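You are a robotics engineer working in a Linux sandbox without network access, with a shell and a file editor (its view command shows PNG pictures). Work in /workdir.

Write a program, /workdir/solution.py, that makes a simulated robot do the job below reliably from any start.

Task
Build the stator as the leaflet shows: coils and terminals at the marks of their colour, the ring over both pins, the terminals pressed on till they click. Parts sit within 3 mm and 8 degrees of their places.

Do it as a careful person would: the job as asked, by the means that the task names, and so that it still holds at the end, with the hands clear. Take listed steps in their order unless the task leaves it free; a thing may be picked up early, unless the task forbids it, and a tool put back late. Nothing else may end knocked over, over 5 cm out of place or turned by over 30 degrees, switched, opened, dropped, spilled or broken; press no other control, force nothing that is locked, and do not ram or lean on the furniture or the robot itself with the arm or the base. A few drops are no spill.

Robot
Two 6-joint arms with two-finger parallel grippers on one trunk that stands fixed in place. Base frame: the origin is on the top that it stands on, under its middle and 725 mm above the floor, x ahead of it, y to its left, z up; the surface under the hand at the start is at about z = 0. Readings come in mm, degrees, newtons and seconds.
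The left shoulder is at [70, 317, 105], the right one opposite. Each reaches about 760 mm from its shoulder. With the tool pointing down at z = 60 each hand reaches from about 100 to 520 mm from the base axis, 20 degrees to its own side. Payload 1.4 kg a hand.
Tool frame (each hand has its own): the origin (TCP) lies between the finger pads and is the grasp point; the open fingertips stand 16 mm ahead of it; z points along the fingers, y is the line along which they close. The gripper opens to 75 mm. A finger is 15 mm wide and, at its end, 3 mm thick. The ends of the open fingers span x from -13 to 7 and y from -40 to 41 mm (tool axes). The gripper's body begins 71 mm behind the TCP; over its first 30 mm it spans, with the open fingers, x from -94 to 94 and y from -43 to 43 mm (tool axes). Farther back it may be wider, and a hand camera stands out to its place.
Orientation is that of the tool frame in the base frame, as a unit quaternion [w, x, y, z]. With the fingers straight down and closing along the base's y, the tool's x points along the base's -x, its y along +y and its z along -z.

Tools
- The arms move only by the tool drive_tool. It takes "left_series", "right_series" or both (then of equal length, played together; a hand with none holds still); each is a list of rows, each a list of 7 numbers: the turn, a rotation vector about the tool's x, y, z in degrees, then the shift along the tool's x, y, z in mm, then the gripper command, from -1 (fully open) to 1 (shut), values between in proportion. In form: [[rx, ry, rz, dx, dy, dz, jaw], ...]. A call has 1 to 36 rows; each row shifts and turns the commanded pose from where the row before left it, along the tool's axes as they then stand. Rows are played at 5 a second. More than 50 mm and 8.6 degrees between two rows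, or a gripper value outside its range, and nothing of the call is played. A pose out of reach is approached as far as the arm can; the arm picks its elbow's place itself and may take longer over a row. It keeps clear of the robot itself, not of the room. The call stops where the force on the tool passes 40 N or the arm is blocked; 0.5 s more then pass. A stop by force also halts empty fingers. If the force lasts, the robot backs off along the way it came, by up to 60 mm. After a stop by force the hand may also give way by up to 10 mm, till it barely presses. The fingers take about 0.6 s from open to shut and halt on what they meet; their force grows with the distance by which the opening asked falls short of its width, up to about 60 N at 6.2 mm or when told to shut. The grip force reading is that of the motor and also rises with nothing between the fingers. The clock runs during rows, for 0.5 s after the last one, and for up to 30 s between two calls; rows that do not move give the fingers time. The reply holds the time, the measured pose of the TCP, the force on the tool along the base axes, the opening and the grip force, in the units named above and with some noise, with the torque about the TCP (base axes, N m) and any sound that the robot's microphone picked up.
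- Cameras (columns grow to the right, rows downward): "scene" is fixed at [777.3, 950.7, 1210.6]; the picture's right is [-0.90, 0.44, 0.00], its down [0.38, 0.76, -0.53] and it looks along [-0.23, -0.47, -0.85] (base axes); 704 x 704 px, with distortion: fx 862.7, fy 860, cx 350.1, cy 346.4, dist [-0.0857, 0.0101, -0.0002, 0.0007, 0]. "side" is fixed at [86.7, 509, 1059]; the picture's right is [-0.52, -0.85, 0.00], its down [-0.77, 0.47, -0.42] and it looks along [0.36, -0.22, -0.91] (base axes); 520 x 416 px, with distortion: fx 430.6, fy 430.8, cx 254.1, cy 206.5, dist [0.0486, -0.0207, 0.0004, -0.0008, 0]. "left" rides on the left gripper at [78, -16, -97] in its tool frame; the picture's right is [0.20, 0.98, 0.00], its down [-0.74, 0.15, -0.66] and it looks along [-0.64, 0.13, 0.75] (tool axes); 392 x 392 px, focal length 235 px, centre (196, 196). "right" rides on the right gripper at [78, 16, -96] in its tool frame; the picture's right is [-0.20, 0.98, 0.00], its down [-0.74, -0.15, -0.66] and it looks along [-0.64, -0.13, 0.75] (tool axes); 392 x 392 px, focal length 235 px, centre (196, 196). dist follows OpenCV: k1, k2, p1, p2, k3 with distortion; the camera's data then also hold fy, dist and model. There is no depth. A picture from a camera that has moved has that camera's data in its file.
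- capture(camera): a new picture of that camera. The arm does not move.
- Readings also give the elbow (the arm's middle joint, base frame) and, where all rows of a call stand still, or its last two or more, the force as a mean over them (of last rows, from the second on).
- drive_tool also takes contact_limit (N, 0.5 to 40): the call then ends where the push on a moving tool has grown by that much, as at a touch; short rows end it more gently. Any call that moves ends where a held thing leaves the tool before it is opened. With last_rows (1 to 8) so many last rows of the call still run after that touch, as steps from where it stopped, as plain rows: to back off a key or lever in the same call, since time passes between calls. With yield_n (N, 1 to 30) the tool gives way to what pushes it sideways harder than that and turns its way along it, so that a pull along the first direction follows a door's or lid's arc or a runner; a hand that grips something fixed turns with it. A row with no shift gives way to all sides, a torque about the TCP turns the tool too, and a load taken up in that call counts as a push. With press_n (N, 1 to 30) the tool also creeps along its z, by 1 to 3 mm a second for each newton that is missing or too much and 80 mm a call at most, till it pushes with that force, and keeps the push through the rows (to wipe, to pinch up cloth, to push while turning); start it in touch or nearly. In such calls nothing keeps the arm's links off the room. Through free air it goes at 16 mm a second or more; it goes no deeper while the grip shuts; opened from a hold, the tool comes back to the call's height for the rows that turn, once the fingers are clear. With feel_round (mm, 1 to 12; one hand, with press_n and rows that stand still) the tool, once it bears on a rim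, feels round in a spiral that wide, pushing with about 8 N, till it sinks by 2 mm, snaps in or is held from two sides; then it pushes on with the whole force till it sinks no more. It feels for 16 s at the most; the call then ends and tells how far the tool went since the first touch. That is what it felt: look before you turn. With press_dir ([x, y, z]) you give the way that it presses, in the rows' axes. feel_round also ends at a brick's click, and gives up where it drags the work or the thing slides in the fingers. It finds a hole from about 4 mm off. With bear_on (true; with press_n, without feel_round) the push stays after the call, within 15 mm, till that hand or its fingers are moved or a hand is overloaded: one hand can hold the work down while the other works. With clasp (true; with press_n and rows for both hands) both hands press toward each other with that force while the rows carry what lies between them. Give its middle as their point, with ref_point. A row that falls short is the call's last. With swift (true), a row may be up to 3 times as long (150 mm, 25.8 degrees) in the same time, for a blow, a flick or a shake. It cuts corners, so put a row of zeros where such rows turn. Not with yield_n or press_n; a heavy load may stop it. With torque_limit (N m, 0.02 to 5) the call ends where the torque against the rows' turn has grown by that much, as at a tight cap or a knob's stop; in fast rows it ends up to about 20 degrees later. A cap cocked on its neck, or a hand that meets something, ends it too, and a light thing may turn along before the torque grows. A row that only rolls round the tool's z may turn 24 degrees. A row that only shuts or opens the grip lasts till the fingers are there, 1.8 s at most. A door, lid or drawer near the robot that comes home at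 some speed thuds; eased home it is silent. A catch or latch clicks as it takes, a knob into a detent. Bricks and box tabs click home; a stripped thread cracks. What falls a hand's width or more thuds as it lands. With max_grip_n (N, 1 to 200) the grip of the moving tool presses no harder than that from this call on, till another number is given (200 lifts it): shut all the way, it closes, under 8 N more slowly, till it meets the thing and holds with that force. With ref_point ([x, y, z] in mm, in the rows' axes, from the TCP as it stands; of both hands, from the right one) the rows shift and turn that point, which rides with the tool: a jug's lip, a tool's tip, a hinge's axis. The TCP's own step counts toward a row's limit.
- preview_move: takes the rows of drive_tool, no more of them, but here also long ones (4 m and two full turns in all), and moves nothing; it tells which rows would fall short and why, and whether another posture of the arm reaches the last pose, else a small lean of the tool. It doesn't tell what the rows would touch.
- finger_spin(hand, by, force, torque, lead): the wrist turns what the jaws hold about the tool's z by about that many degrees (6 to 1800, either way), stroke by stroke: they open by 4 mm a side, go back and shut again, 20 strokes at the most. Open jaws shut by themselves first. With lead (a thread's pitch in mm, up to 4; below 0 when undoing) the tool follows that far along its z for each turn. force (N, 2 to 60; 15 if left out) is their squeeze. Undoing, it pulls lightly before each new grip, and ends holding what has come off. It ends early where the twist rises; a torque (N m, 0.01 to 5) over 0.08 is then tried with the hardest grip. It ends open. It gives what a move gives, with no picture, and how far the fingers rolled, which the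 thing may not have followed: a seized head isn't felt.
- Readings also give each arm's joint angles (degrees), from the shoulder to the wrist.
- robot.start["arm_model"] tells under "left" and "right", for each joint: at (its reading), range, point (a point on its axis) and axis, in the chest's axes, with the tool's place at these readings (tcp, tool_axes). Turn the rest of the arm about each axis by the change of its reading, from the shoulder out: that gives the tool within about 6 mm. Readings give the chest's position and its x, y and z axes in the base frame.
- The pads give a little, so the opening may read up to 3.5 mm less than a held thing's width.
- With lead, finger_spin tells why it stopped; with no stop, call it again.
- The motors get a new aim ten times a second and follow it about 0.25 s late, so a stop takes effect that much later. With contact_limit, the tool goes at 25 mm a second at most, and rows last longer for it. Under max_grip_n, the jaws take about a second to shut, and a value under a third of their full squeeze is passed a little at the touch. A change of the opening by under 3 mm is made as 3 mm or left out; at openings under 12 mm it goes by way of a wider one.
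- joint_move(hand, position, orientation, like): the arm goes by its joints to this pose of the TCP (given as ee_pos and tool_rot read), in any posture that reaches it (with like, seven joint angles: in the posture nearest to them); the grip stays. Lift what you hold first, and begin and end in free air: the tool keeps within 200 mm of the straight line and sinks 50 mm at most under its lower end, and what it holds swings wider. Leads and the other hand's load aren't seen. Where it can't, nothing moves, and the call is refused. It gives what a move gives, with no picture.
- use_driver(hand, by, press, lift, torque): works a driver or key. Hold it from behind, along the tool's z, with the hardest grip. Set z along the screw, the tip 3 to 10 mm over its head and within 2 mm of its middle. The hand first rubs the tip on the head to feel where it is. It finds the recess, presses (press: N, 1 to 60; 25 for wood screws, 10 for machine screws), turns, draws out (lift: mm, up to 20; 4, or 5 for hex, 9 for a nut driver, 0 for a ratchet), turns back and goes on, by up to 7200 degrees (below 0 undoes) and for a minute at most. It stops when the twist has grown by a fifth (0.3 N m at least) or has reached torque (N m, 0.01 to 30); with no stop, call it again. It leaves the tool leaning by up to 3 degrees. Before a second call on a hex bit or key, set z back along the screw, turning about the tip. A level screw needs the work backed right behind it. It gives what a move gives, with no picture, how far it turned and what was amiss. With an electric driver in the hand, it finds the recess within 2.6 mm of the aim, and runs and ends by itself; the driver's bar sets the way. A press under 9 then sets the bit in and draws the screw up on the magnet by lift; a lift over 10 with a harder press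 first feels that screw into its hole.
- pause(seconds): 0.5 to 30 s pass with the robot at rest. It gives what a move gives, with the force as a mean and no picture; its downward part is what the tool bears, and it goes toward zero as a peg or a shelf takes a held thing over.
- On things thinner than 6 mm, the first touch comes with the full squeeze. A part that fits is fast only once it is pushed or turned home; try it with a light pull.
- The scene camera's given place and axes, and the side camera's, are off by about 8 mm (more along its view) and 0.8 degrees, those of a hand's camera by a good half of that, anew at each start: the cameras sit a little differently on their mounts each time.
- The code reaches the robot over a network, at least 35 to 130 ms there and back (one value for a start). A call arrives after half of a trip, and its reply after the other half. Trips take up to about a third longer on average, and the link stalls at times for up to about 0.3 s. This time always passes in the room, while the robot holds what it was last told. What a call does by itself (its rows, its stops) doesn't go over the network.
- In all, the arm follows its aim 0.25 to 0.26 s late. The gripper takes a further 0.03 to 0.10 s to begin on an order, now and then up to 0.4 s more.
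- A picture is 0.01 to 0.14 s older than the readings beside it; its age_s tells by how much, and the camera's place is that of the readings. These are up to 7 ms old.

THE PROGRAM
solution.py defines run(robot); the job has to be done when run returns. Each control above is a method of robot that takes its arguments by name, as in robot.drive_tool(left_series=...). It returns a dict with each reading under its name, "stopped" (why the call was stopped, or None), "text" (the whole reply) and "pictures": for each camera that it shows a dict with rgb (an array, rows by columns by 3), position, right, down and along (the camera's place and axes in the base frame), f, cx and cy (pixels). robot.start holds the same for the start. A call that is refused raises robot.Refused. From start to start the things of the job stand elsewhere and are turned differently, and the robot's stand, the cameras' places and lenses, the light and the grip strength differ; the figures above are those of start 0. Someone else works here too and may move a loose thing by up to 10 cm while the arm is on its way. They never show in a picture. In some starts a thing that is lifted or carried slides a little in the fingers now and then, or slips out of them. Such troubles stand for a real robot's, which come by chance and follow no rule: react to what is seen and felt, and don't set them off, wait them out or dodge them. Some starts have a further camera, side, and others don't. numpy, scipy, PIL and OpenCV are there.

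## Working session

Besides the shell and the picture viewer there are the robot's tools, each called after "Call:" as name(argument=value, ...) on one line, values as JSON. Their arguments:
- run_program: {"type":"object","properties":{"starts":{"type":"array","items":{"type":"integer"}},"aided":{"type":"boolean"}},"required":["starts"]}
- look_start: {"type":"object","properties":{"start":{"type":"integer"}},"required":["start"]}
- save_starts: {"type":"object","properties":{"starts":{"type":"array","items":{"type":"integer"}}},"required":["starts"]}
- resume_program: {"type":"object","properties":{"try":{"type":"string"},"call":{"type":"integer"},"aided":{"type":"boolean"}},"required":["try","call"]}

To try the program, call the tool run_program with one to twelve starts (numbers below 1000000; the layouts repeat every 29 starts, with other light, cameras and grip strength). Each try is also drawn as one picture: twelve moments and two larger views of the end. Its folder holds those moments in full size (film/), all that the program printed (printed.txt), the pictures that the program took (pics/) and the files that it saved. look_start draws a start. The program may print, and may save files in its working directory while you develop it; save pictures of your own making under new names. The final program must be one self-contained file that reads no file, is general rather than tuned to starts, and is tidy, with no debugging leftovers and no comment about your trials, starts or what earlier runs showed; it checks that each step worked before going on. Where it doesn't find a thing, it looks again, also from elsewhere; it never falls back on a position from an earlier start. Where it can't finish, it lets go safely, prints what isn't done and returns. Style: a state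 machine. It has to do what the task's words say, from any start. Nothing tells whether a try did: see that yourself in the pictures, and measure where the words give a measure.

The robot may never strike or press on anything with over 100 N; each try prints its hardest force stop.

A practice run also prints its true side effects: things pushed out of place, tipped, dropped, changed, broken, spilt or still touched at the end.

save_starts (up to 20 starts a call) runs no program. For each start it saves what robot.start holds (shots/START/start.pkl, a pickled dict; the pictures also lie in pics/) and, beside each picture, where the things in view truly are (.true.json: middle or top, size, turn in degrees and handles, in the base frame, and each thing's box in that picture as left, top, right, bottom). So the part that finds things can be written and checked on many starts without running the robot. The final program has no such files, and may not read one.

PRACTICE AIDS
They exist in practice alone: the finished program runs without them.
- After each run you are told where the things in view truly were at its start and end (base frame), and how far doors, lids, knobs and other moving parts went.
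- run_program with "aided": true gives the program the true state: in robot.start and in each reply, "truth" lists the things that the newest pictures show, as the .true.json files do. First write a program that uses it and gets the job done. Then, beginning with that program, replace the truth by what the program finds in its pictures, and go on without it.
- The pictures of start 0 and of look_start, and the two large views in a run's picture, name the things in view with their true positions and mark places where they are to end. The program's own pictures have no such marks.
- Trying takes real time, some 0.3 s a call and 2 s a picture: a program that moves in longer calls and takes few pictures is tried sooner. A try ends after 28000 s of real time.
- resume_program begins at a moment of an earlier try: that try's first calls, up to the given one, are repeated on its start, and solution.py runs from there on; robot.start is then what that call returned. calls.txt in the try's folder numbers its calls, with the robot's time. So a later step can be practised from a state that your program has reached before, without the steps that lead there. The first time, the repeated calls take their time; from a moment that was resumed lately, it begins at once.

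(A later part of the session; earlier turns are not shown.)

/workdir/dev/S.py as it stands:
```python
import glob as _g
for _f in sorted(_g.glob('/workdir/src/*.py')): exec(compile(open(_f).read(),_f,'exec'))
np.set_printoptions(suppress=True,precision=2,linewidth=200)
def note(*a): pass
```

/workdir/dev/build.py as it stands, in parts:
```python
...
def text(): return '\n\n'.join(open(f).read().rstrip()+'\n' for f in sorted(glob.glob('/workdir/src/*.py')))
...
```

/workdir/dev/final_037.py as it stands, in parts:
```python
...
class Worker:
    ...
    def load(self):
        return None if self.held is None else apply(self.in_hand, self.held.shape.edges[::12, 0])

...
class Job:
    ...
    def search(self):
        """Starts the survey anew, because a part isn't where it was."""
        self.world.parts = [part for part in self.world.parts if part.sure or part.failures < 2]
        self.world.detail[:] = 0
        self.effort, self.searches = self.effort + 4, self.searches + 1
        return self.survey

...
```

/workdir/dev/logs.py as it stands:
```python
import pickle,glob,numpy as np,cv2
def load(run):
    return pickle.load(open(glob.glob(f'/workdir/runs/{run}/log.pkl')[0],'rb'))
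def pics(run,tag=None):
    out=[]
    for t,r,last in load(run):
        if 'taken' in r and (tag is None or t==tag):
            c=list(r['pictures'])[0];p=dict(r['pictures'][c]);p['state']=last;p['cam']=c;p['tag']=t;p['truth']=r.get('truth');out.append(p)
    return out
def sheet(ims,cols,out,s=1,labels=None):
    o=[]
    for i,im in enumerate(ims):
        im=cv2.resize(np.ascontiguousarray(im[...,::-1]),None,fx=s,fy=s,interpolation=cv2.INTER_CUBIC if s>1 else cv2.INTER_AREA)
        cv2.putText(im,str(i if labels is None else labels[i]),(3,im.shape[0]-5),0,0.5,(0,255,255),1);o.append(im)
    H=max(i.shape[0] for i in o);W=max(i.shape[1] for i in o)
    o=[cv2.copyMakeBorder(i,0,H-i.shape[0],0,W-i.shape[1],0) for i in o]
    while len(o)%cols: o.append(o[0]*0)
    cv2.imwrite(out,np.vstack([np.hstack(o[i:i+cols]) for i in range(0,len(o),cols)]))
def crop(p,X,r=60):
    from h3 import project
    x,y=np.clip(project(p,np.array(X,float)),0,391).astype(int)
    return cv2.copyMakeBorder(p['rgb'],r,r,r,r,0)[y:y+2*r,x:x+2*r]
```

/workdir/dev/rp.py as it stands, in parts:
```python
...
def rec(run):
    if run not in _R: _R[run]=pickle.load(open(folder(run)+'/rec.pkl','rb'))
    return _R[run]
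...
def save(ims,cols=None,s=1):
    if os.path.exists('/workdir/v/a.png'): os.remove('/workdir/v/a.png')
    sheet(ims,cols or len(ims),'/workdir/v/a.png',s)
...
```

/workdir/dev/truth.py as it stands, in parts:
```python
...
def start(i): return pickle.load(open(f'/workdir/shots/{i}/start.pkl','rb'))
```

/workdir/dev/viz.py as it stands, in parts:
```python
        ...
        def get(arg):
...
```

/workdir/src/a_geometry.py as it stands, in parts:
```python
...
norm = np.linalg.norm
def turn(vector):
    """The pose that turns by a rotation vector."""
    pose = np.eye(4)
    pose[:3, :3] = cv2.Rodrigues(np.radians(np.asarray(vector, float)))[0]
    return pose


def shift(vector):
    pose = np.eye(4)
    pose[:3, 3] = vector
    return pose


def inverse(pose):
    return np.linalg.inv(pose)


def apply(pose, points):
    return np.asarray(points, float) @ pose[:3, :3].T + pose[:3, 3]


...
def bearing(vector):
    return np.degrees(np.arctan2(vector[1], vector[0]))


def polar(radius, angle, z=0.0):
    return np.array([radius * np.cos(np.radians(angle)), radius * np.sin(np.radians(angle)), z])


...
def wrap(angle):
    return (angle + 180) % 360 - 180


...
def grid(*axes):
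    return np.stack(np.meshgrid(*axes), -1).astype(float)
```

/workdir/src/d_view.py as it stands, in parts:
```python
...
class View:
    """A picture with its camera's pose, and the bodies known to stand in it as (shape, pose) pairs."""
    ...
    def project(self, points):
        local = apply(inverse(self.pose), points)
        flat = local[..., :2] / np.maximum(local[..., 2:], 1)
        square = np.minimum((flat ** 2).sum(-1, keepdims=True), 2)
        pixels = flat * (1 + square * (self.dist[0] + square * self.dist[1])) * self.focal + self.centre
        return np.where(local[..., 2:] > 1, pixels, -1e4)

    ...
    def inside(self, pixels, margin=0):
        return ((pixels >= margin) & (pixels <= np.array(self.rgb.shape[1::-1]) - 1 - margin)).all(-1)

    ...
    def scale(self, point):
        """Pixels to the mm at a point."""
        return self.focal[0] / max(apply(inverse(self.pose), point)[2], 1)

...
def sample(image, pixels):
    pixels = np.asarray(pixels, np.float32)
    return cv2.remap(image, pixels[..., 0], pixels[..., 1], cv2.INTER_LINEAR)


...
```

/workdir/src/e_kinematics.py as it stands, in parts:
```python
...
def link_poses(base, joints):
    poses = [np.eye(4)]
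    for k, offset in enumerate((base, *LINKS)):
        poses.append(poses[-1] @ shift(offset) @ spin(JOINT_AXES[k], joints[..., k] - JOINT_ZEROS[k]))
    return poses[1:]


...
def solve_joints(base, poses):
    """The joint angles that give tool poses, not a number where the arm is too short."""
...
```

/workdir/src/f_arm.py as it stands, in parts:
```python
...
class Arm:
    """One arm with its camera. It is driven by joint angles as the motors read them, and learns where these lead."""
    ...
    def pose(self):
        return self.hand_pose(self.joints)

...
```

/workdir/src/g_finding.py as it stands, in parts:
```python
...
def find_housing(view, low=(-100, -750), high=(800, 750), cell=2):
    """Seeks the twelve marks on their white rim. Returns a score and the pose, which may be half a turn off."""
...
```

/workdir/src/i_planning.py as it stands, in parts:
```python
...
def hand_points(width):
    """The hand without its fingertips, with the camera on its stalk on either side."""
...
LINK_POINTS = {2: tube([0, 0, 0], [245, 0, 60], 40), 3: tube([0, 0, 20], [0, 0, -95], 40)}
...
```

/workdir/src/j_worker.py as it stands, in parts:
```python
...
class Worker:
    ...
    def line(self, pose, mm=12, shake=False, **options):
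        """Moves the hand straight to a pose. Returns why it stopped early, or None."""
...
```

View /workdir/v/a.png

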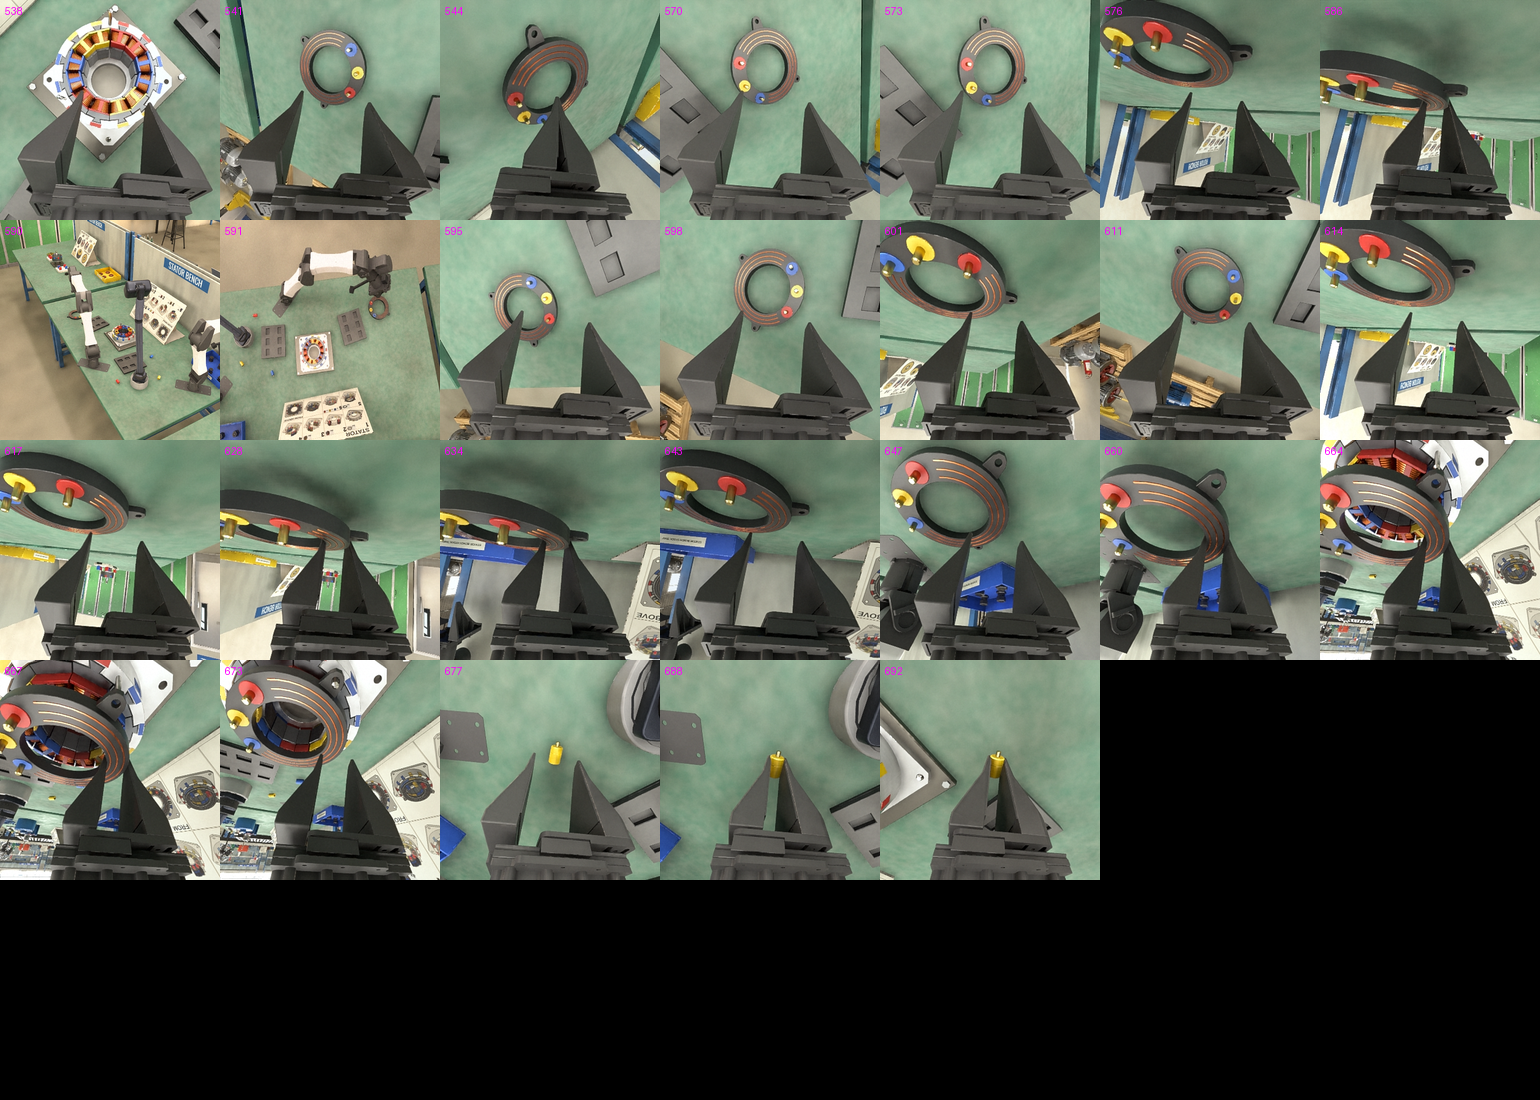

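```bash
cd /workdir; awk '$1>=670' runs/037_start153/calls.txt | awk '{printf "%s:%d%s ", $1,$2,substr($4,1,1)}'; echo; awk '$1>490 && $1<=537' runs/037_start153/calls.txt | awk '{printf "%s:%d%s ", $1,$2,substr($4,1,1)}'; python3 - <<'EOF'
import glob,json,numpy as np
from PIL import Image,ImageDraw
fs=sorted(glob.glob('runs/037_start153/pics/*.png'),key=lambda f:int(f.split('/')[-1].split('_')[0]))
fs=[f for f in fs if 692<int(f.split('/')[-1].split('_')[0])<900]
print(len(fs))
out=Image.new('RGB',(8*190,4*190))
for k,f in enumerate(fs[:32]):
    im=Image.open(f).resize((190,190),Image.LANCZOS);ImageDraw.Draw(im).text((5,5),f.split('/')[-1][:3],fill=(255,0,255));out.paste(im,(190*(k%8),190*(k//8)))
out.save('v/a.png')
EOF
```

```text
670:855c 671:855p 672:857d 673:858d 674:860d 675:861d 676:861p 677:863d 678:865d 679:865c 680:866j 681:866p 682:868d 683:868c 684:871p 685:873d 686:873p 687:875d 688:876d 689:877p 690:878d 691:878c 692:880j 693:880p 694:882d 695:882c 696:883p 697:885d 698:886c 699:887p 700:888d 701:890d 702:893d 703:894d 704:895p 705:896d 706:896c 707:898j 708:902p 709:909d 710:909p 711:909p 712:910d 713:910c 714:912j 715:912p 716:912p 717:913p 718:917d 719:917c 720:918p 721:920d 722:920p 723:922d 724:923d 725:923d 726:925d 727:925p 728:927d 729:927c 730:928j 731:945p 732:951d 733:951c 734:951p 735:953d 736:953p 737:955d 738:957d 739:957p 740:958d 741:960d 742:960c 743:962j 744:962p 745:964d 746:965c 747:965p 748:968d 749:968p 750:969d 751:970d 752:972d 753:972p 754:974d 755:974c 756:975j 757:975p 758:978d 759:978c 760:979p 761:981d 762:982c 763:985d 764:987d 765:989d 766:990p 767:991d 768:993d 769:995d 770:998d 771:999d 772:999p 773:1001d 774:1001c 775:1002j 776:1002p 777:1006d 778:1006c 779:1007p 780:1009d 781:1009p 782:1011d 783:1012d 784:1013d 785:1013p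 786:1015d 787:1015c 788:1016j 789:1017p 790:1022d 791:1022c 792:1023p 793:1024d 794:1024p 795:1026d 796:1028d 797:1028p 798:1029d 799:1031d 800:1031c 801:1034p 802:1036d 803:1037c 804:1037p 805:1040d 806:1040p 807:1041d 808:1042d 809:1044d 810:1044p 811:1046d 812:1046c 813:1047j 814:1047p 815:1053d 816:1053c 817:1053p 818:1055d 819:1055p 820:1057d 821:1058d 822:1058p 823:1060d 824:1062d 825:1062c 826:1063j 827:1064p 828:1066d 829:1066c 830:1067p 831:1070d 832:1070p 833:1071d 834:1072d 835:1073d 836:1073p 837:1075d 838:1075c 839:1076j 840:1077p 841:1080d 842:1080c 843:1081p 844:1083d 845:1084c 846:1085p 847:1086d 848:1088d 849:1091d 850:1093d 851:1096d 852:1097d 853:1098p 854:1099d 855:1099c 856:1101j 857:1101p 858:1102d 859:1103c 860:1103p 861:1107d 862:1107c 863:1110p 864:1113d 
491:628d 492:628c 493:628p 494:630d 495:630c 496:638p 497:641d 498:641c 499:643p 500:649d 501:649c 502:650d 503:650p 504:653d 505:653p 506:654d 507:654p 508:656d 509:656d 510:656p 511:658d 512:658p 513:660d 514:660p 515:661d 516:662p 517:663d 518:663p 519:665d 520:666d 521:666p 522:667d 523:668j 524:668p 525:670d 526:671c 527:671p 528:672d 529:672c 530:673p 531:677d 532:677c 533:677p 534:680d 535:680p 536:682d 537:682d 32
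```

View /workdir/v/a.png

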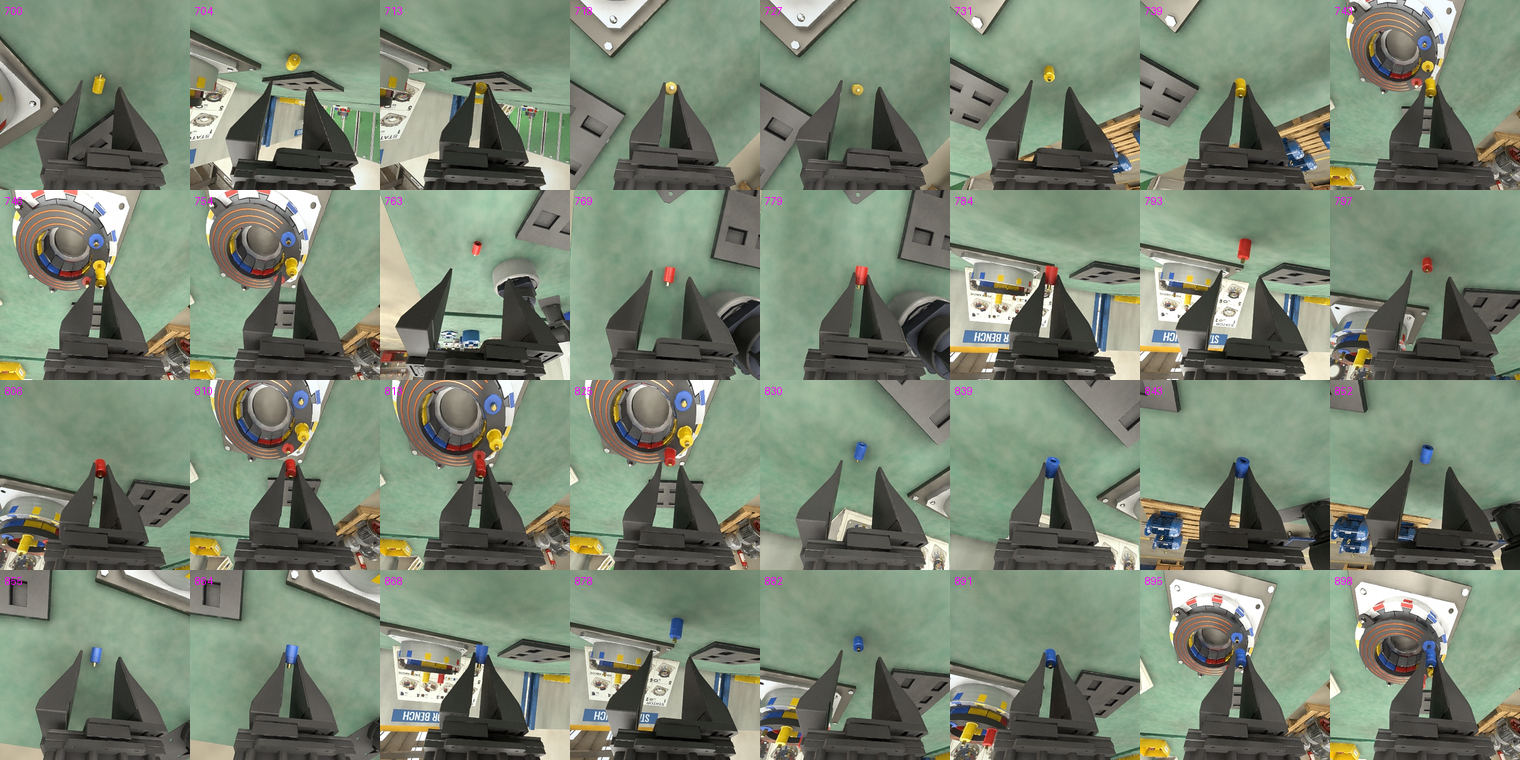

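```bash
cd /workdir; cat > solution.py <<'EOF'
def run(robot):
    print(robot.start["text"])
    print(robot.start["stopped"])
EOF
```

```text
(no output)
```

Call:
resume_program(try="037_start153", call=709)

```text
start 153: the program ran to its end; ended at 909 s after 0 calls; force stops 0; side effects: none; picture: runs/038_start153/film.png
truly, at the start (base frame, mm): red coil middle [484.0, 466.0, 31.0], turned -125.0 degrees; red coil middle [410.0, 37.0, 26.0], turned 100.0 degrees; yellow coil middle [444.0, 409.0, 31.0], turned -125.0 degrees; yellow coil middle [131.0, 149.0, 31.0], turned -137.0 degrees; blue coil middle [443.0, 495.0, 31.0], turned -125.0 degrees; blue coil middle [331.0, -46.0, 26.0], turned -22.0 degrees; red coil middle [31.0, 118.0, 26.0], turned 51.0 degrees; red coil middle [403.0, 438.0, 31.0], turned -125.0 degrees; yellow coil middle [114.0, 64.0, 31.0], turned -137.0 degrees; yellow coil middle [610.0, 382.0, 26.0], turned -46.0 degrees; blue coil middle [165.0, 112.0, 31.0], turned -137.0 degrees; blue coil middle [537.0, 380.0, 27.0], turned 129.0 degrees; connection ring middle [672.0, 568.0, 13.0], turned -34.0 degrees; red terminal middle [-33.0, 116.0, 8.0], turned 45.0 degrees; yellow terminal middle [67.0, -102.0, 8.0], turned -7.0 degrees; blue terminal middle [240.0, -26.0, 8.0], turned 157.0 degrees
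truly, at the end (base frame, mm): red coil middle [354.0, 147.0, 46.0], turned -105.0 degrees; red coil middle [405.0, 235.0, 46.0], turned 45.0 degrees; yellow coil middle [382.0, 147.0, 46.0], turned -75.0 degrees; yellow coil middle [405.0, 161.0, 46.0], turned -45.0 degrees; blue coil middle [317.0, 184.0, 46.0], turned -166.0 degrees; blue coil middle [418.0, 184.0, 46.0], turned -15.0 degrees; red coil middle [381.0, 249.0, 46.0], turned 74.0 degrees; red coil middle [330.0, 161.0, 46.0], turned -135.0 degrees; yellow coil middle [331.0, 235.0, 46.0], turned 135.0 degrees; yellow coil middle [354.0, 249.0, 46.0], turned 104.0 degrees; blue coil middle [317.0, 212.0, 46.0], turned 165.0 degrees; blue coil middle [419.0, 211.0, 46.0], turned 15.0 degrees; connection ring middle [373.0, 203.0, 84.0], turned -135.0 degrees; red terminal middle [-33.0, 116.0, 8.0], turned 45.0 degrees; yellow terminal middle [332.0, 234.0, 99.0], turned 33.0 degrees; blue terminal middle [240.0, -26.0, 8.0], turned 157.0 degrees
time_s: 909.0
left_ee_pos: [-49.4, 104.7, 124.7]
left_tool_rot: [0.068, 0.923, 0.37, -0.076]
left_ft_force: [0.6, 1.3, 0.4]
left_moment: [0.04, -0.05, 0.05]
left_width: 44.8
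left_grasp_force: 0.0
left_joint angles: [123.0, -12.1, 0.0, 114.6, 65.8, 91.5, -13.4]
left_elbow: [79.0, 330.2, 362.9]
right_ee_pos: [174.3, -434.6, 171.7]
right_tool_rot: [0.032, 0.422, 0.906, -0.014]
right_ft_force: [0.3, -0.3, -0.8]
right_moment: [0.03, 0.03, 0.01]
right_width: 75.1
right_grasp_force: 0.0
right_joint angles: [-49.8, -13.8, 0.0, 105.5, 84.3, 90.0, 0.3]
right_elbow: [32.0, -267.1, 361.1]
left joints allow a turn about the tool's z of: [110.0, 0.0]
the left forearm leant on something, up to 43 N
chest position: [-0.1, 0.1, 105.0]
chest axes: [[1.0, 0.0, 0.0], [0.0, 1.0, 0.0], [0.0, 0.0, 1.0]]
hardest press of base, trunk or arm so far: 39 N
stops so far: 1
stopped in row 29 (left hand): the arm was blocked (forearm on the robot's body); the commanded pose is now the measured one
stopped in row 29 (left hand): the arm was blocked (forearm on the robot's body); the commanded pose is now the measured one
```

```bash
cd /workdir; cp dev/final_037.py solution.py; ls runs/038_start153/ runs/038_start153/pics runs/038_start153/film; python3 - <<'EOF'
import glob,pickle,re,collections
# any leaning reported in recorded runs?
import sys;sys.path.insert(0,'dev')
for f in sorted(glob.glob('runs/0[23]*/rec.pkl')):
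    try: L=pickle.load(open(f,'rb'))
    except Exception as e: print(f,e);continue
    if isinstance(L,dict): L=L.get('log',L)
    for i,x in enumerate(L):
        t=x[2].get('text','') if isinstance(x[2],dict) else ''
        for l in t.splitlines():
            if re.search('leant|blocked|bump|struck|hit ',l): print(f.split('/')[1],i,x[0],l[:150])
EOF
```

```text
runs/038_start153/:
calls.txt
film
film.png
printed.txt
solution.py

runs/038_start153/film:
00_0s.png
01_40s.png
02_77s.png
03_124s.png
04_172s.png
05_219s.png
06_305s.png
07_377s.png
08_524s.png
09_723s.png
10_805s.png
11_909s.png
027_start7 426 drive_tool the right forearm leant on something, up to 5 N
029_start13 518 drive_tool the right forearm leant on something, up to 8 N
033_start12 8 drive_tool the left forearm leant on something, up to 45 N
033_start12 8 drive_tool stopped in row 7 (left hand): the arm was blocked; the commanded pose is now the measured one
033_start16 8 drive_tool the left forearm leant on something, up to 27 N
033_start16 8 drive_tool stopped in row 6 (left hand): the arm was blocked; the commanded pose is now the measured one
034_start23 8 drive_tool the left forearm leant on something, up to 25 N
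034_start23 8 drive_tool stopped in row 6 (left hand): the arm was blocked; the commanded pose is now the measured onels: cannot access 'runs/038_start153/pics': No such file or directory
```

View /workdir/runs/038_start153/film.png

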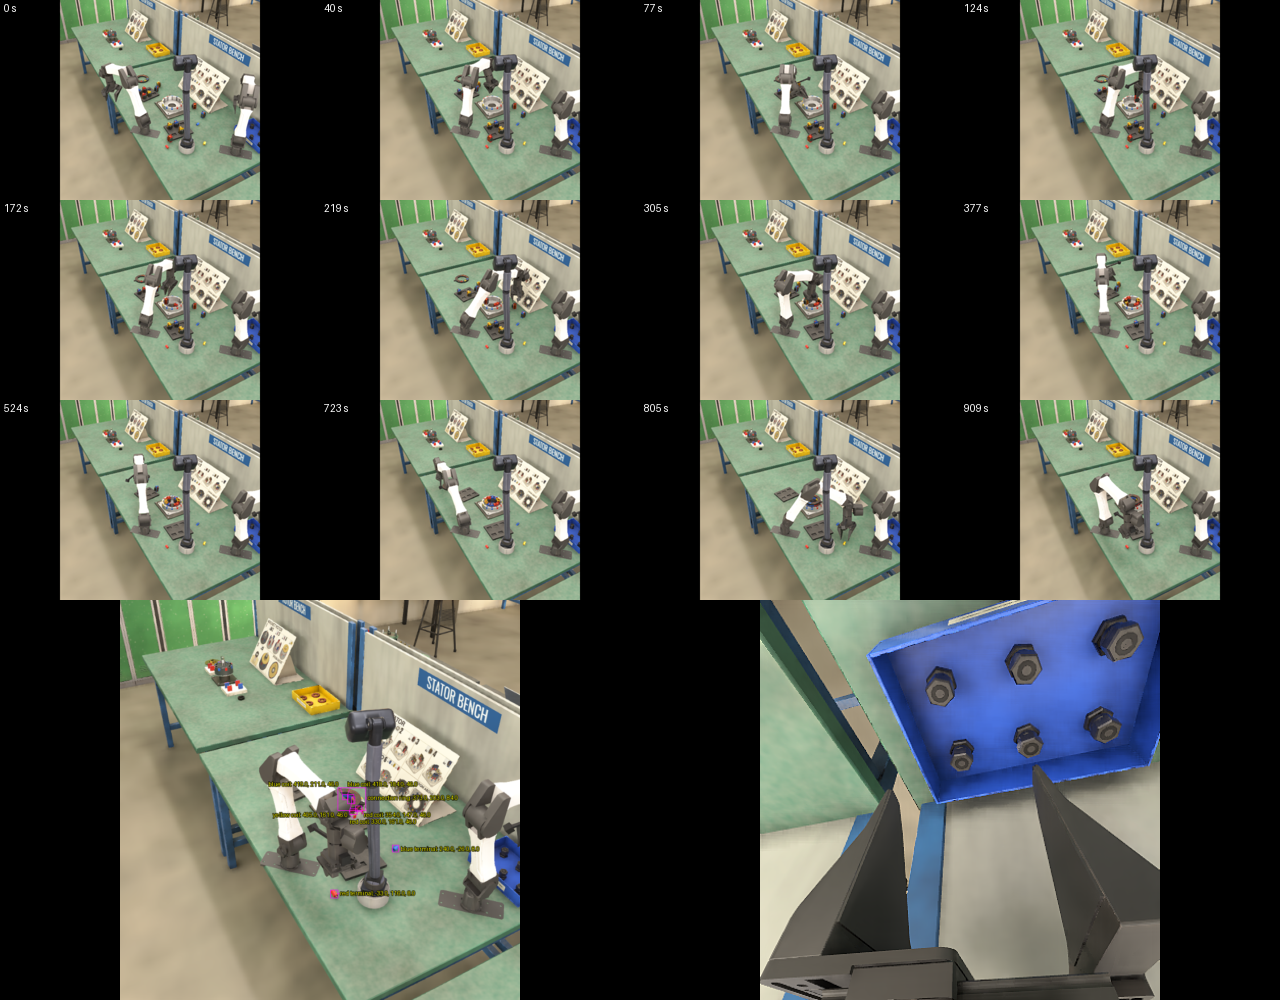

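```bash
cd /workdir/dev; cat rp.py | head -30; cat > q8.py <<'EOF'
from rp import *
for run in ('033_start12','033_start16','034_start23'):
    L=pickle.load(open(glob.glob(f'/workdir/runs/{run}/rec.pkl')[0],'rb'))
    print('=====',run)
    for i in (0,2,4,8):
        x=L[i];t=x[2].get('text','')
        print(i,x[0],[l for l in t.splitlines() if re.search('left_ee|left_joint|left_elbow|leant|block|hardest|right_ee',l)])
base=np.array([60,300.,105]);pose=shift([-49.4,104.7,124.7]);pose[:3,:3]=Rotation.from_quat(np.roll([0.068,0.923,0.37,-0.076],-1)).as_matrix()
j=solve_joints(base,pose);print(j)
for k,l in enumerate(link_poses(base,j)): print(k,l[:3,3].round())
for k,own in LINK_POINTS.items():
    p=apply(link_poses(base,j)[k],own);print(k,norm(p[:,:2],axis=1).min())
p=apply(pose,hand_points(45));i=norm(p[:,:2],axis=1).argmin();print(p[i],norm(p[i,:2]))
EOF
python3 q8.py
```

```text
"""replay: job=at(run,call) runs the present code on the recorded replies, from the last snapshot before call"""
from viz import *
import S,pickle,glob,sys,re,os
from logs import sheet
def views(arm,L):
    """picture number -> view, for the working arm's camera"""
    out={};p=0;width=75
    for name,kw,r in L:
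        if isinstance(r,dict) and arm.side+'_width' in r: width=r[arm.side+'_width']
        if name=='capture':
            p+=1
            if kw['camera']==arm.side:
                v=View(r['pictures'][arm.side]);v.joints,v.width=solve_joints(arm.base,v.pose@inverse(arm.mount)),width;out[p]=arm.placed(v)
    return out
class Stop(BaseException): pass
class Fake:
    def __init__(s,L,i,end): s.L,s.i,s.end,s.start=L,i,end,L[0][2]
    Refused=type('R',(Exception,),{})
    def __getattr__(s,n):
        if n.startswith('_'): raise AttributeError(n)
        def g(**kw):
            if s.i>=s.end or s.i+1>=len(s.L): raise Stop
            s.i+=1;assert s.L[s.i][0]==n,(s.i,n,s.L[s.i][0]);return s.L[s.i][2]
        return g
def folder(run): return glob.glob(f'/workdir/runs/{run}*')[0]
_R={}
def rec(run):
    if run not in _R: _R[run]=pickle.load(open(folder(run)+'/rec.pkl','rb'))
    return _R[run]
def show(*a): print(*['%.2f'%x if isinstance(x,(float,np.floating)) else np.array2string(x,precision=1) if isinstance(x,np.ndarray) and x.size<7 else x for x in a])
===== 033_start12
0 start ['left_ee_pos: [298.0, 243.4, 117.1]', 'left_joint angles: [11.3, 4.5, 0.0, 101.9, 74.8, 89.9, 11.3]', 'left_elbow: [99.8, 291.9, 368.1]', 'right_ee_pos: [186.8, -628.3, 119.8]']
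2 drive_tool ['left_ee_pos: [233.8, 257.8, 170.6]', 'left_joint angles: [10.8, -13.7, 0.0, 105.6, 83.9, 89.9, 11.1]', 'left_elbow: [17.9, 307.9, 361.0]', 'right_ee_pos: [186.5, -628.4, 119.8]']
4 drive_tool ['left_ee_pos: [233.7, 257.6, 170.5]', 'left_joint angles: [10.9, -13.7, 0.0, 105.7, 83.9, 89.9, 11.1]', 'left_elbow: [17.9, 307.9, 361.0]', 'right_ee_pos: [117.7, -495.3, 171.1]']
8 drive_tool ['left_ee_pos: [181.8, 385.5, 178.7]', 'left_joint angles: [-35.2, -16.8, 0.0, 106.3, 89.4, 90.6, 2.7]', 'left_elbow: [14.0, 267.1, 358.0]', 'right_ee_pos: [117.9, -495.0, 171.2]', 'the left forearm leant on something, up to 45 N', 'stopped in row 7 (left hand): the arm was blocked; the commanded pose is now the measured one']
===== 033_start16
0 start ['left_ee_pos: [298.8, 244.3, 125.7]', 'left_joint angles: [11.2, 4.5, 0.0, 100.0, 76.7, 90.2, 11.3]', 'left_elbow: [100.0, 291.9, 367.8]', 'right_ee_pos: [187.1, -629.1, 119.0]']
2 drive_tool ['left_ee_pos: [233.1, 257.3, 170.0]', 'left_joint angles: [11.1, -13.9, 0.0, 105.9, 83.8, 90.1, 11.2]', 'left_elbow: [17.0, 307.9, 361.0]', 'right_ee_pos: [186.9, -629.2, 119.0]']
4 drive_tool ['left_ee_pos: [232.9, 257.0, 170.0]', 'left_joint angles: [11.3, -13.9, 0.0, 105.9, 83.8, 90.1, 11.3]', 'left_elbow: [17.9, 307.9, 361.0]', 'right_ee_pos: [119.4, -494.8, 172.5]']
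8 drive_tool ['left_ee_pos: [219.0, 366.0, 172.8]', 'left_joint angles: [-23.0, -15.0, 0.0, 106.0, 84.7, 90.8, 5.1]', 'left_elbow: [15.9, 280.7, 360.0]', 'right_ee_pos: [119.1, -495.0, 172.6]', 'the left forearm leant on something, up to 27 N', 'stopped in row 6 (left hand): the arm was blocked; the commanded pose is now the measured one']
===== 034_start23
0 start ['left_ee_pos: [298.5, 242.7, 127.8]', 'left_joint angles: [11.3, 4.5, 0.0, 99.5, 77.1, 89.6, 11.2]', 'left_elbow: [100.0, 292.0, 367.9]', 'right_ee_pos: [186.9, -629.3, 117.5]']
2 drive_tool ['left_ee_pos: [232.9, 255.2, 169.8]', 'left_joint angles: [11.7, -14.1, 0.0, 106.1, 83.6, 90.0, 11.6]', 'left_elbow: [17.0, 309.1, 360.9]', 'right_ee_pos: [186.6, -629.4, 117.5]']
4 drive_tool ['left_ee_pos: [233.0, 255.1, 169.8]', 'left_joint angles: [11.7, -14.1, 0.0, 106.0, 83.6, 89.9, 11.6]', 'left_elbow: [17.0, 309.1, 360.9]', 'right_ee_pos: [119.9, -496.4, 172.7]']
8 drive_tool ['left_ee_pos: [218.6, 353.6, 171.8]', 'left_joint angles: [-19.5, -15.1, 0.0, 106.4, 85.5, 90.6, 5.7]', 'left_elbow: [14.0, 283.8, 360.1]', 'right_ee_pos: [120.0, -496.4, 172.7]', 'the left forearm leant on something, up to 25 N', 'stopped in row 6 (left hand): the arm was blocked; the commanded pose is now the measured one']
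[-122.88  -12.09  114.66   65.8     1.33  -13.56]
0 [ 60. 300. 105.]
1 [ 49. 283. 105.]
2 [ 79. 330. 363.]
3 [-58. 118. 368.]
4 [-66. 105. 296.]
5 [-66. 105. 296.]
2 99.1376983347923
3 86.73173657540171
[-41.85  51.66 185.94] 66.48523575777982
```

```bash
cd /workdir; python3 - <<'EOF'
from PIL import Image
import glob
out=Image.new('RGB',(1500,1000))
for k,r in enumerate(('033_start12','033_start16','034_start23')):
    fs=sorted(glob.glob(f'runs/{r}/film/*.png'))
    for m,f in enumerate((fs[0],fs[1])): out.paste(Image.open(f).resize((500,500),Image.LANCZOS),(500*k,500*m))
out.save('v/a.png')
EOF
```

```text
(no output)
```

View /workdir/v/a.png

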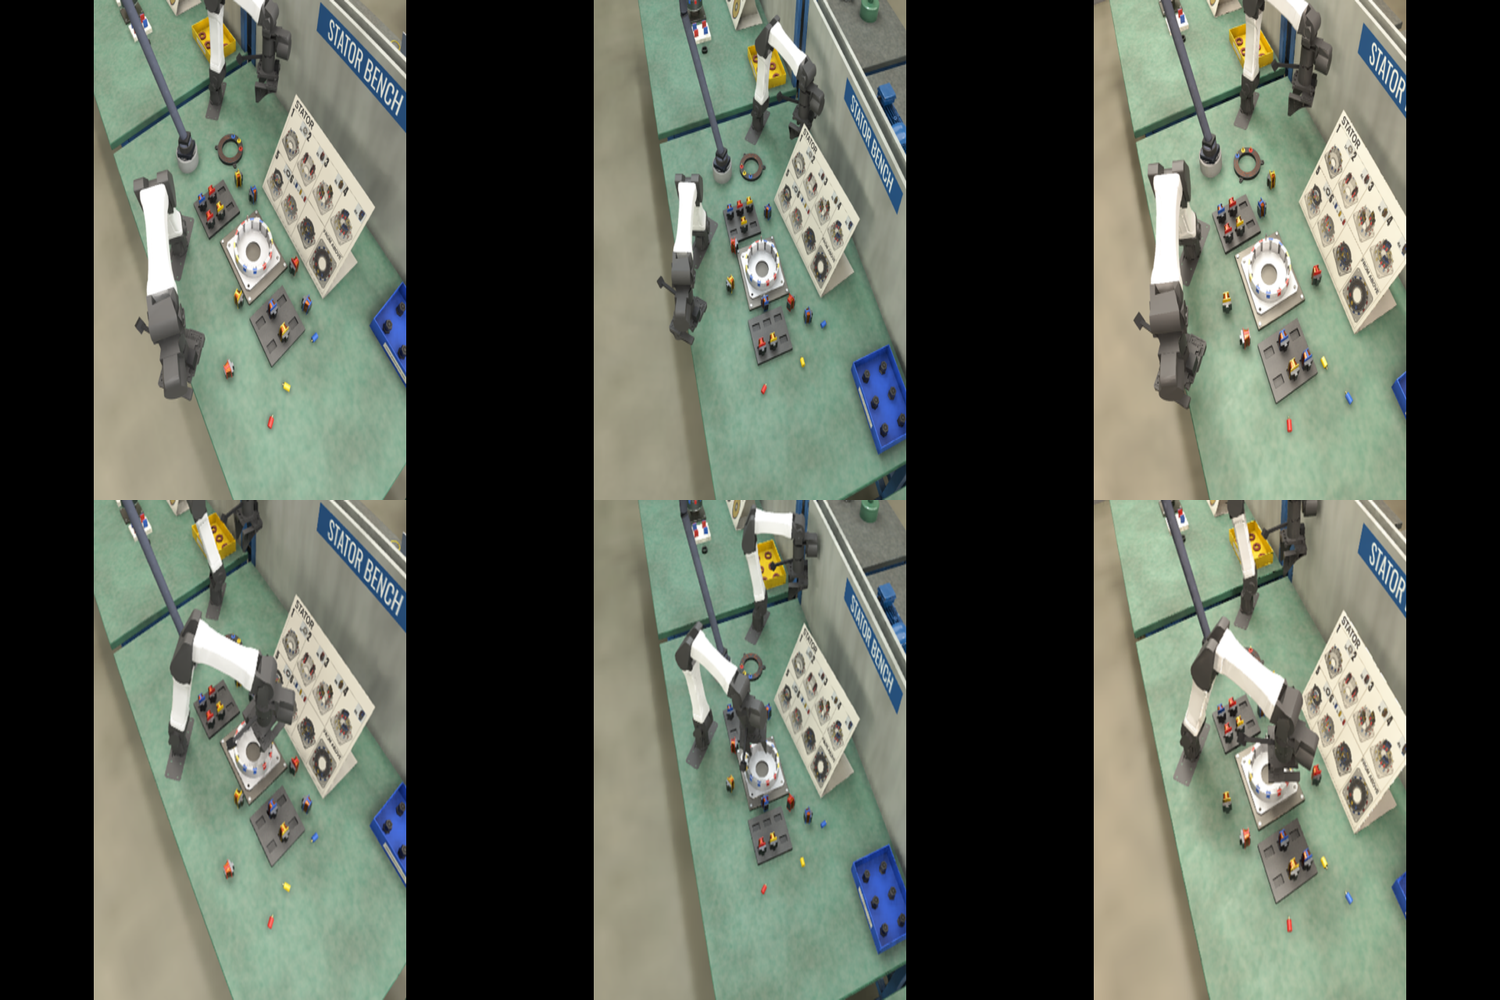

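```bash
cd /workdir; ls shots | tr '\n' ' '; python3 - <<'EOF'
import glob,re,pickle,sys
sys.path.insert(0,'dev')
from S import *
import S
seen={}
for d in sorted(glob.glob('runs/0[23]*'),reverse=True):
    s=int(d.split('start')[1])
    if s%29 in seen: continue
    try: job=pickle.load(open(d+'/snap_end.pkl','rb'))
    except Exception as e: continue
    w=job.world
    if w.leaflet is None: continue
    seen[s%29]=(d,w.housing,w.leaflet,job.arm.side)
for k in sorted(seen):
    d,h,l,side=seen[k];n=-l[:3,0];yaw=bearing(h[:3,0]);b=yaw+90*round((bearing(n)-yaw)/90);N=polar(1,b)
    back=apply(l,[[-190,-208,0],[-190,208,0]])@N
    print(k,d[5:],side,h[:2,3].round(),'bench',round(wrap(b)),'leaflet off',round(wrap(bearing(n)-b)),'foot',round((l[:3,3]-h[:3,3])@N),'back',(back-h[:3,3]@N).round(),'idle base',round((np.array([60,300 if side=='right' else -300,0])-h[:3,3])@N))
pickle.dump(seen,open('dev/benches.pkl','wb'))
EOF
python3 - <<'EOF'
import glob,pickle,re
for f in sorted(glob.glob('/workdir/runs/0[01]*/rec.pkl')):
    try: L=pickle.load(open(f,'rb'))
    except Exception as e: continue
    for i,x in enumerate(L):
        t=x[2].get('text','') if isinstance(x[2],dict) else ''
        for l in t.splitlines():
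            if re.search('leant|blocked',l): print(f.split('/')[3],i,x[0],l[:120])
EOF
```

```text
0 1 10 11 12 13 14 15 16 17 18 19 2 20 21 22 23 24 25 26 27 28 29 3 30 34 4 46 5 6 7 8 9 0 024_start0 left [364. 200.] bench -45 leaflet off -19 foot 189 back [436. 301.] idle base 140
1 028_start1 left [360. 197.] bench -45 leaflet off 13 foot 235 back [371. 468.] idle base 144
2 029_start2 left [364. 197.] bench -45 leaflet off 3 foot 199 back [377. 399.] idle base 137
3 030_start32 right [ 338. -299.] bench 0 leaflet off -8 foot 197 back [414. 356.] idle base -277
4 034_start4 right [ 334. -302.] bench -1 leaflet off 1 foot 255 back [443. 448.] idle base -282
5 029_start5 right [ 352. -198.] bench 45 leaflet off -7 foot 198 back [413. 359.] idle base 149
6 036_start122 left [355. 299.] bench 135 leaflet off -5 foot 184 back [390. 355.] idle base -217
7 027_start7 right [ 216. -304.] bench -1 leaflet off -9 foot 224 back [444. 379.] idle base -166
8 030_start37 left [352. 191.] bench -46 leaflet off 4 foot 196 back [371. 400.] idle base 150
9 033_start9 right [ 359. -200.] bench 45 leaflet off -11 foot 221 back [447. 368.] idle base 141
10 033_start10 right [ 310. -304.] bench 0 leaflet off 10 foot 193 back [344. 416.] idle base -249
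11 034_start11 right [ 268. -254.] bench 0 leaflet off 0 foot 177 back [366. 368.] idle base -210
12 033_start12 right [ 379. -264.] bench 46 leaflet off -4 foot 160 back [363. 337.] idle base 179
13 030_start42 right [ 382. -207.] bench 44 leaflet off 6 foot 188 back [355. 399.] idle base 119
14 032_start43 left [373. 199.] bench -45 leaflet off 1 foot 163 back [351. 356.] idle base 129
15 033_start15 right [ 215. -249.] bench 0 leaflet off -10 foot 201 back [424. 351.] idle base -153
16 033_start16 right [ 378. -271.] bench 45 leaflet off 11 foot 191 back [337. 418.] idle base 177
17 036_start133 right [ 310. -302.] bench 0 leaflet off -14 foot 190 back [424. 324.] idle base -251
18 033_start18 right [ 334. -299.] bench 0 leaflet off -2 foot 134 back [332. 317.] idle base -273
19 033_start19 right [ 314. -298.] bench 0 leaflet off -10 foot 202 back [426. 353.] idle base -253
20 034_start20 right [ 321. -307.] bench 0 leaflet off 2 foot 284 back [465. 483.] idle base -266
21 027_start21 left [357. 203.] bench -44 leaflet off 4 foot 227 back [401. 432.] idle base 138
22 034_start22 left [370. 199.] bench -45 leaflet off -13 foot 194 back [426. 333.] idle base 134
23 034_start23 right [ 376. -271.] bench 45 leaflet off -1 foot 221 back [414. 409.] idle base 178
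24 034_start24 right [ 300. -293.] bench 0 leaflet off 4 foot 243 back [416. 449.] idle base -244
25 034_start25 right [ 310. -300.] bench 0 leaflet off -14 foot 195 back [430. 327.] idle base -247
26 036_start142 left [380. 193.] bench -46 leaflet off 14 foot 235 back [370. 469.] idle base 130
27 034_start27 right [ 313. -302.] bench 0 leaflet off -6 foot 209 back [419. 378.] idle base -256
28 031_start57 right [ 369. -198.] bench 45 leaflet off 1 foot 216 back [402. 409.] idle base 134
```

```bash
cd /workdir/dev; cat > q10.py <<'EOF'
from S import *
import pickle
from PIL import Image,ImageDraw
seen=pickle.load(open('benches.pkl','rb'));ks=[0,6,12,16,5,3,7,11,18,20,26,15]
out=Image.new('RGB',(4*390,3*300))
for m,k in enumerate(ks):
    st=pickle.load(open(f'/workdir/shots/{k}/start.pkl','rb'));v=View(st['pictures']['scene'])
    d,h,l,side=seen[k];h2=find_housing(v)[1];n=-l[:3,0];yaw=bearing(h[:3,0]);b=yaw+90*round((bearing(n)-yaw)/90)
    F=shift(h2[:3,3])@turn(b*Z);g=grid(np.arange(780,-780,-4.),np.arange(800,-400,-4.));P=np.dstack([g[...,1],g[...,0],0*g[...,0]])
    im=Image.fromarray(np.uint8(sample(v.rgb,v.project(apply(F,P)))));dr=ImageDraw.Draw(im);dr.text((3,3),str(k),fill=(255,0,255))
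    for x in (400,500,600): dr.line([(0,(800-x)/4),(15,(800-x)/4)],fill='red');dr.line([(375,(800-x)/4),(390,(800-x)/4)],fill='red');dr.line([(190,(800-x)/4),(200,(800-x)/4)],fill='red')
    for y in (300,-300,0):
        p=apply(inverse(F),[60*abs(y)/300,y,0]);u,w=(780-p[1])/4,(800-p[0])/4;dr.ellipse([u-4,w-4,u+4,w+4],outline='yellow')
    out.paste(im,(390*(m%4),300*(m//4)))
out.save('/workdir/v/a.png')
EOF
python3 q10.py
```

```text
(no output)
```

View /workdir/v/a.png

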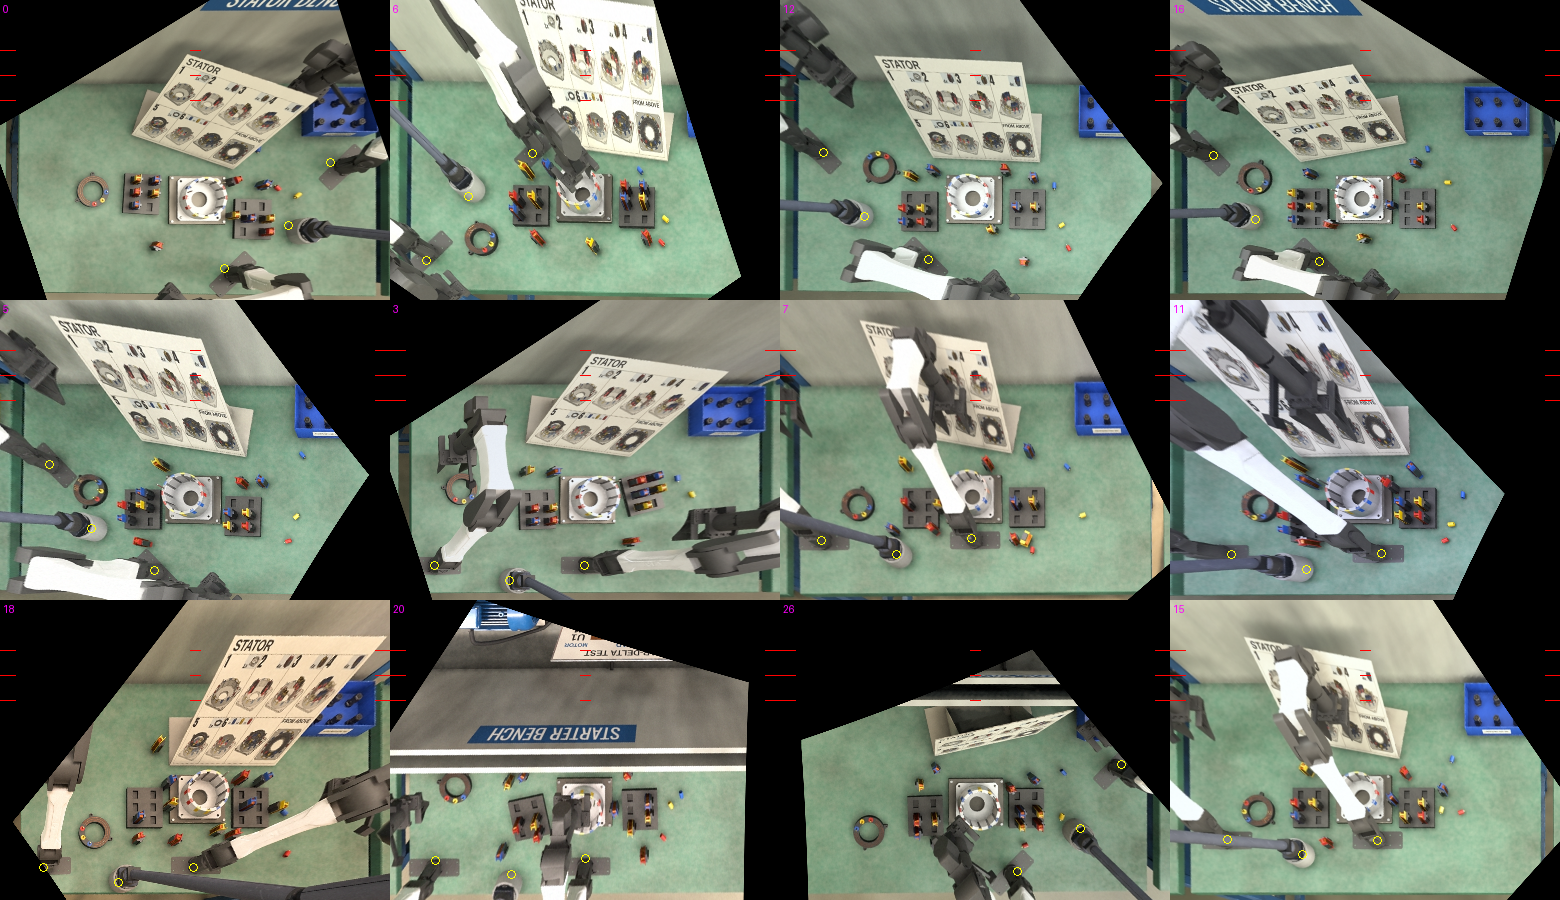

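```bash
cd /workdir/dev; cat > q12.py <<'EOF'
from S import *
import pickle,sys,glob
from PIL import Image,ImageDraw
class R: pass
c=[]
for d in glob.glob('/workdir/shots/*'):
    st=pickle.load(open(d+'/start.pkl','rb'));r=R();r.start=st
    for side in ('left','right'):
        arm=Arm(r,side);L=link_poses(arm.base,arm.aim)
        for cam in ('scene','side'):
            if cam not in st['pictures']: continue
            v=View(st['pictures'][cam]);e=apply(inverse(L[3]),v.pose[:3,3]);p=v.project(apply(L[3],[0,0,-60]))
            if v.inside(p,70): c.append((e/norm(e),v.scale(L[3][:3,3]),d,side,cam,v,arm,L,p))
pick=sorted(c,key=lambda x:-abs(x[0][1])*x[1]**.3)[:4]+sorted(c,key=lambda x:-x[0][2]*x[1]**.1)[:1]+sorted(c,key=lambda x:-x[0][0]*x[1]**.3)[:1]
out=Image.new('RGB',(1500,1000))
for m,(e,s,d,side,cam,v,arm,L,p) in enumerate(pick):
    r=230*s;im=Image.fromarray(np.uint8(255*(v.rgb/255)**.7)).transform((500,500),Image.EXTENT,(p[0]-r,p[1]-r,p[0]+r,p[1]+r),Image.BICUBIC);dr=ImageDraw.Draw(im)
    P=lambda pts:(v.project(pts)-p+r)*250/r
    for k,col in ((2,'cyan'),(3,'red')):
        for u,w in P(apply(L[k],LINK_POINTS[k])): dr.rectangle([u-1,w-1,u,w],fill=col)
    for u,w in P(apply(arm.pose,hand_points(75))): dr.point([u,w],fill='yellow')
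    for x in range(0,141,20):
        u,w=P(apply(L[3],[x,0,-74]));dr.ellipse([u-2,w-2,u+2,w+2],fill='lime')
    dr.text((3,3),f'{d[15:]} {side} {cam} {e.round(2)}',fill=(255,0,255));out.paste(im,(500*(m%3),500*(m//3)))
out.save('/workdir/v/a.png')
EOF
python3 q12.py
```

```text
(no output)
```

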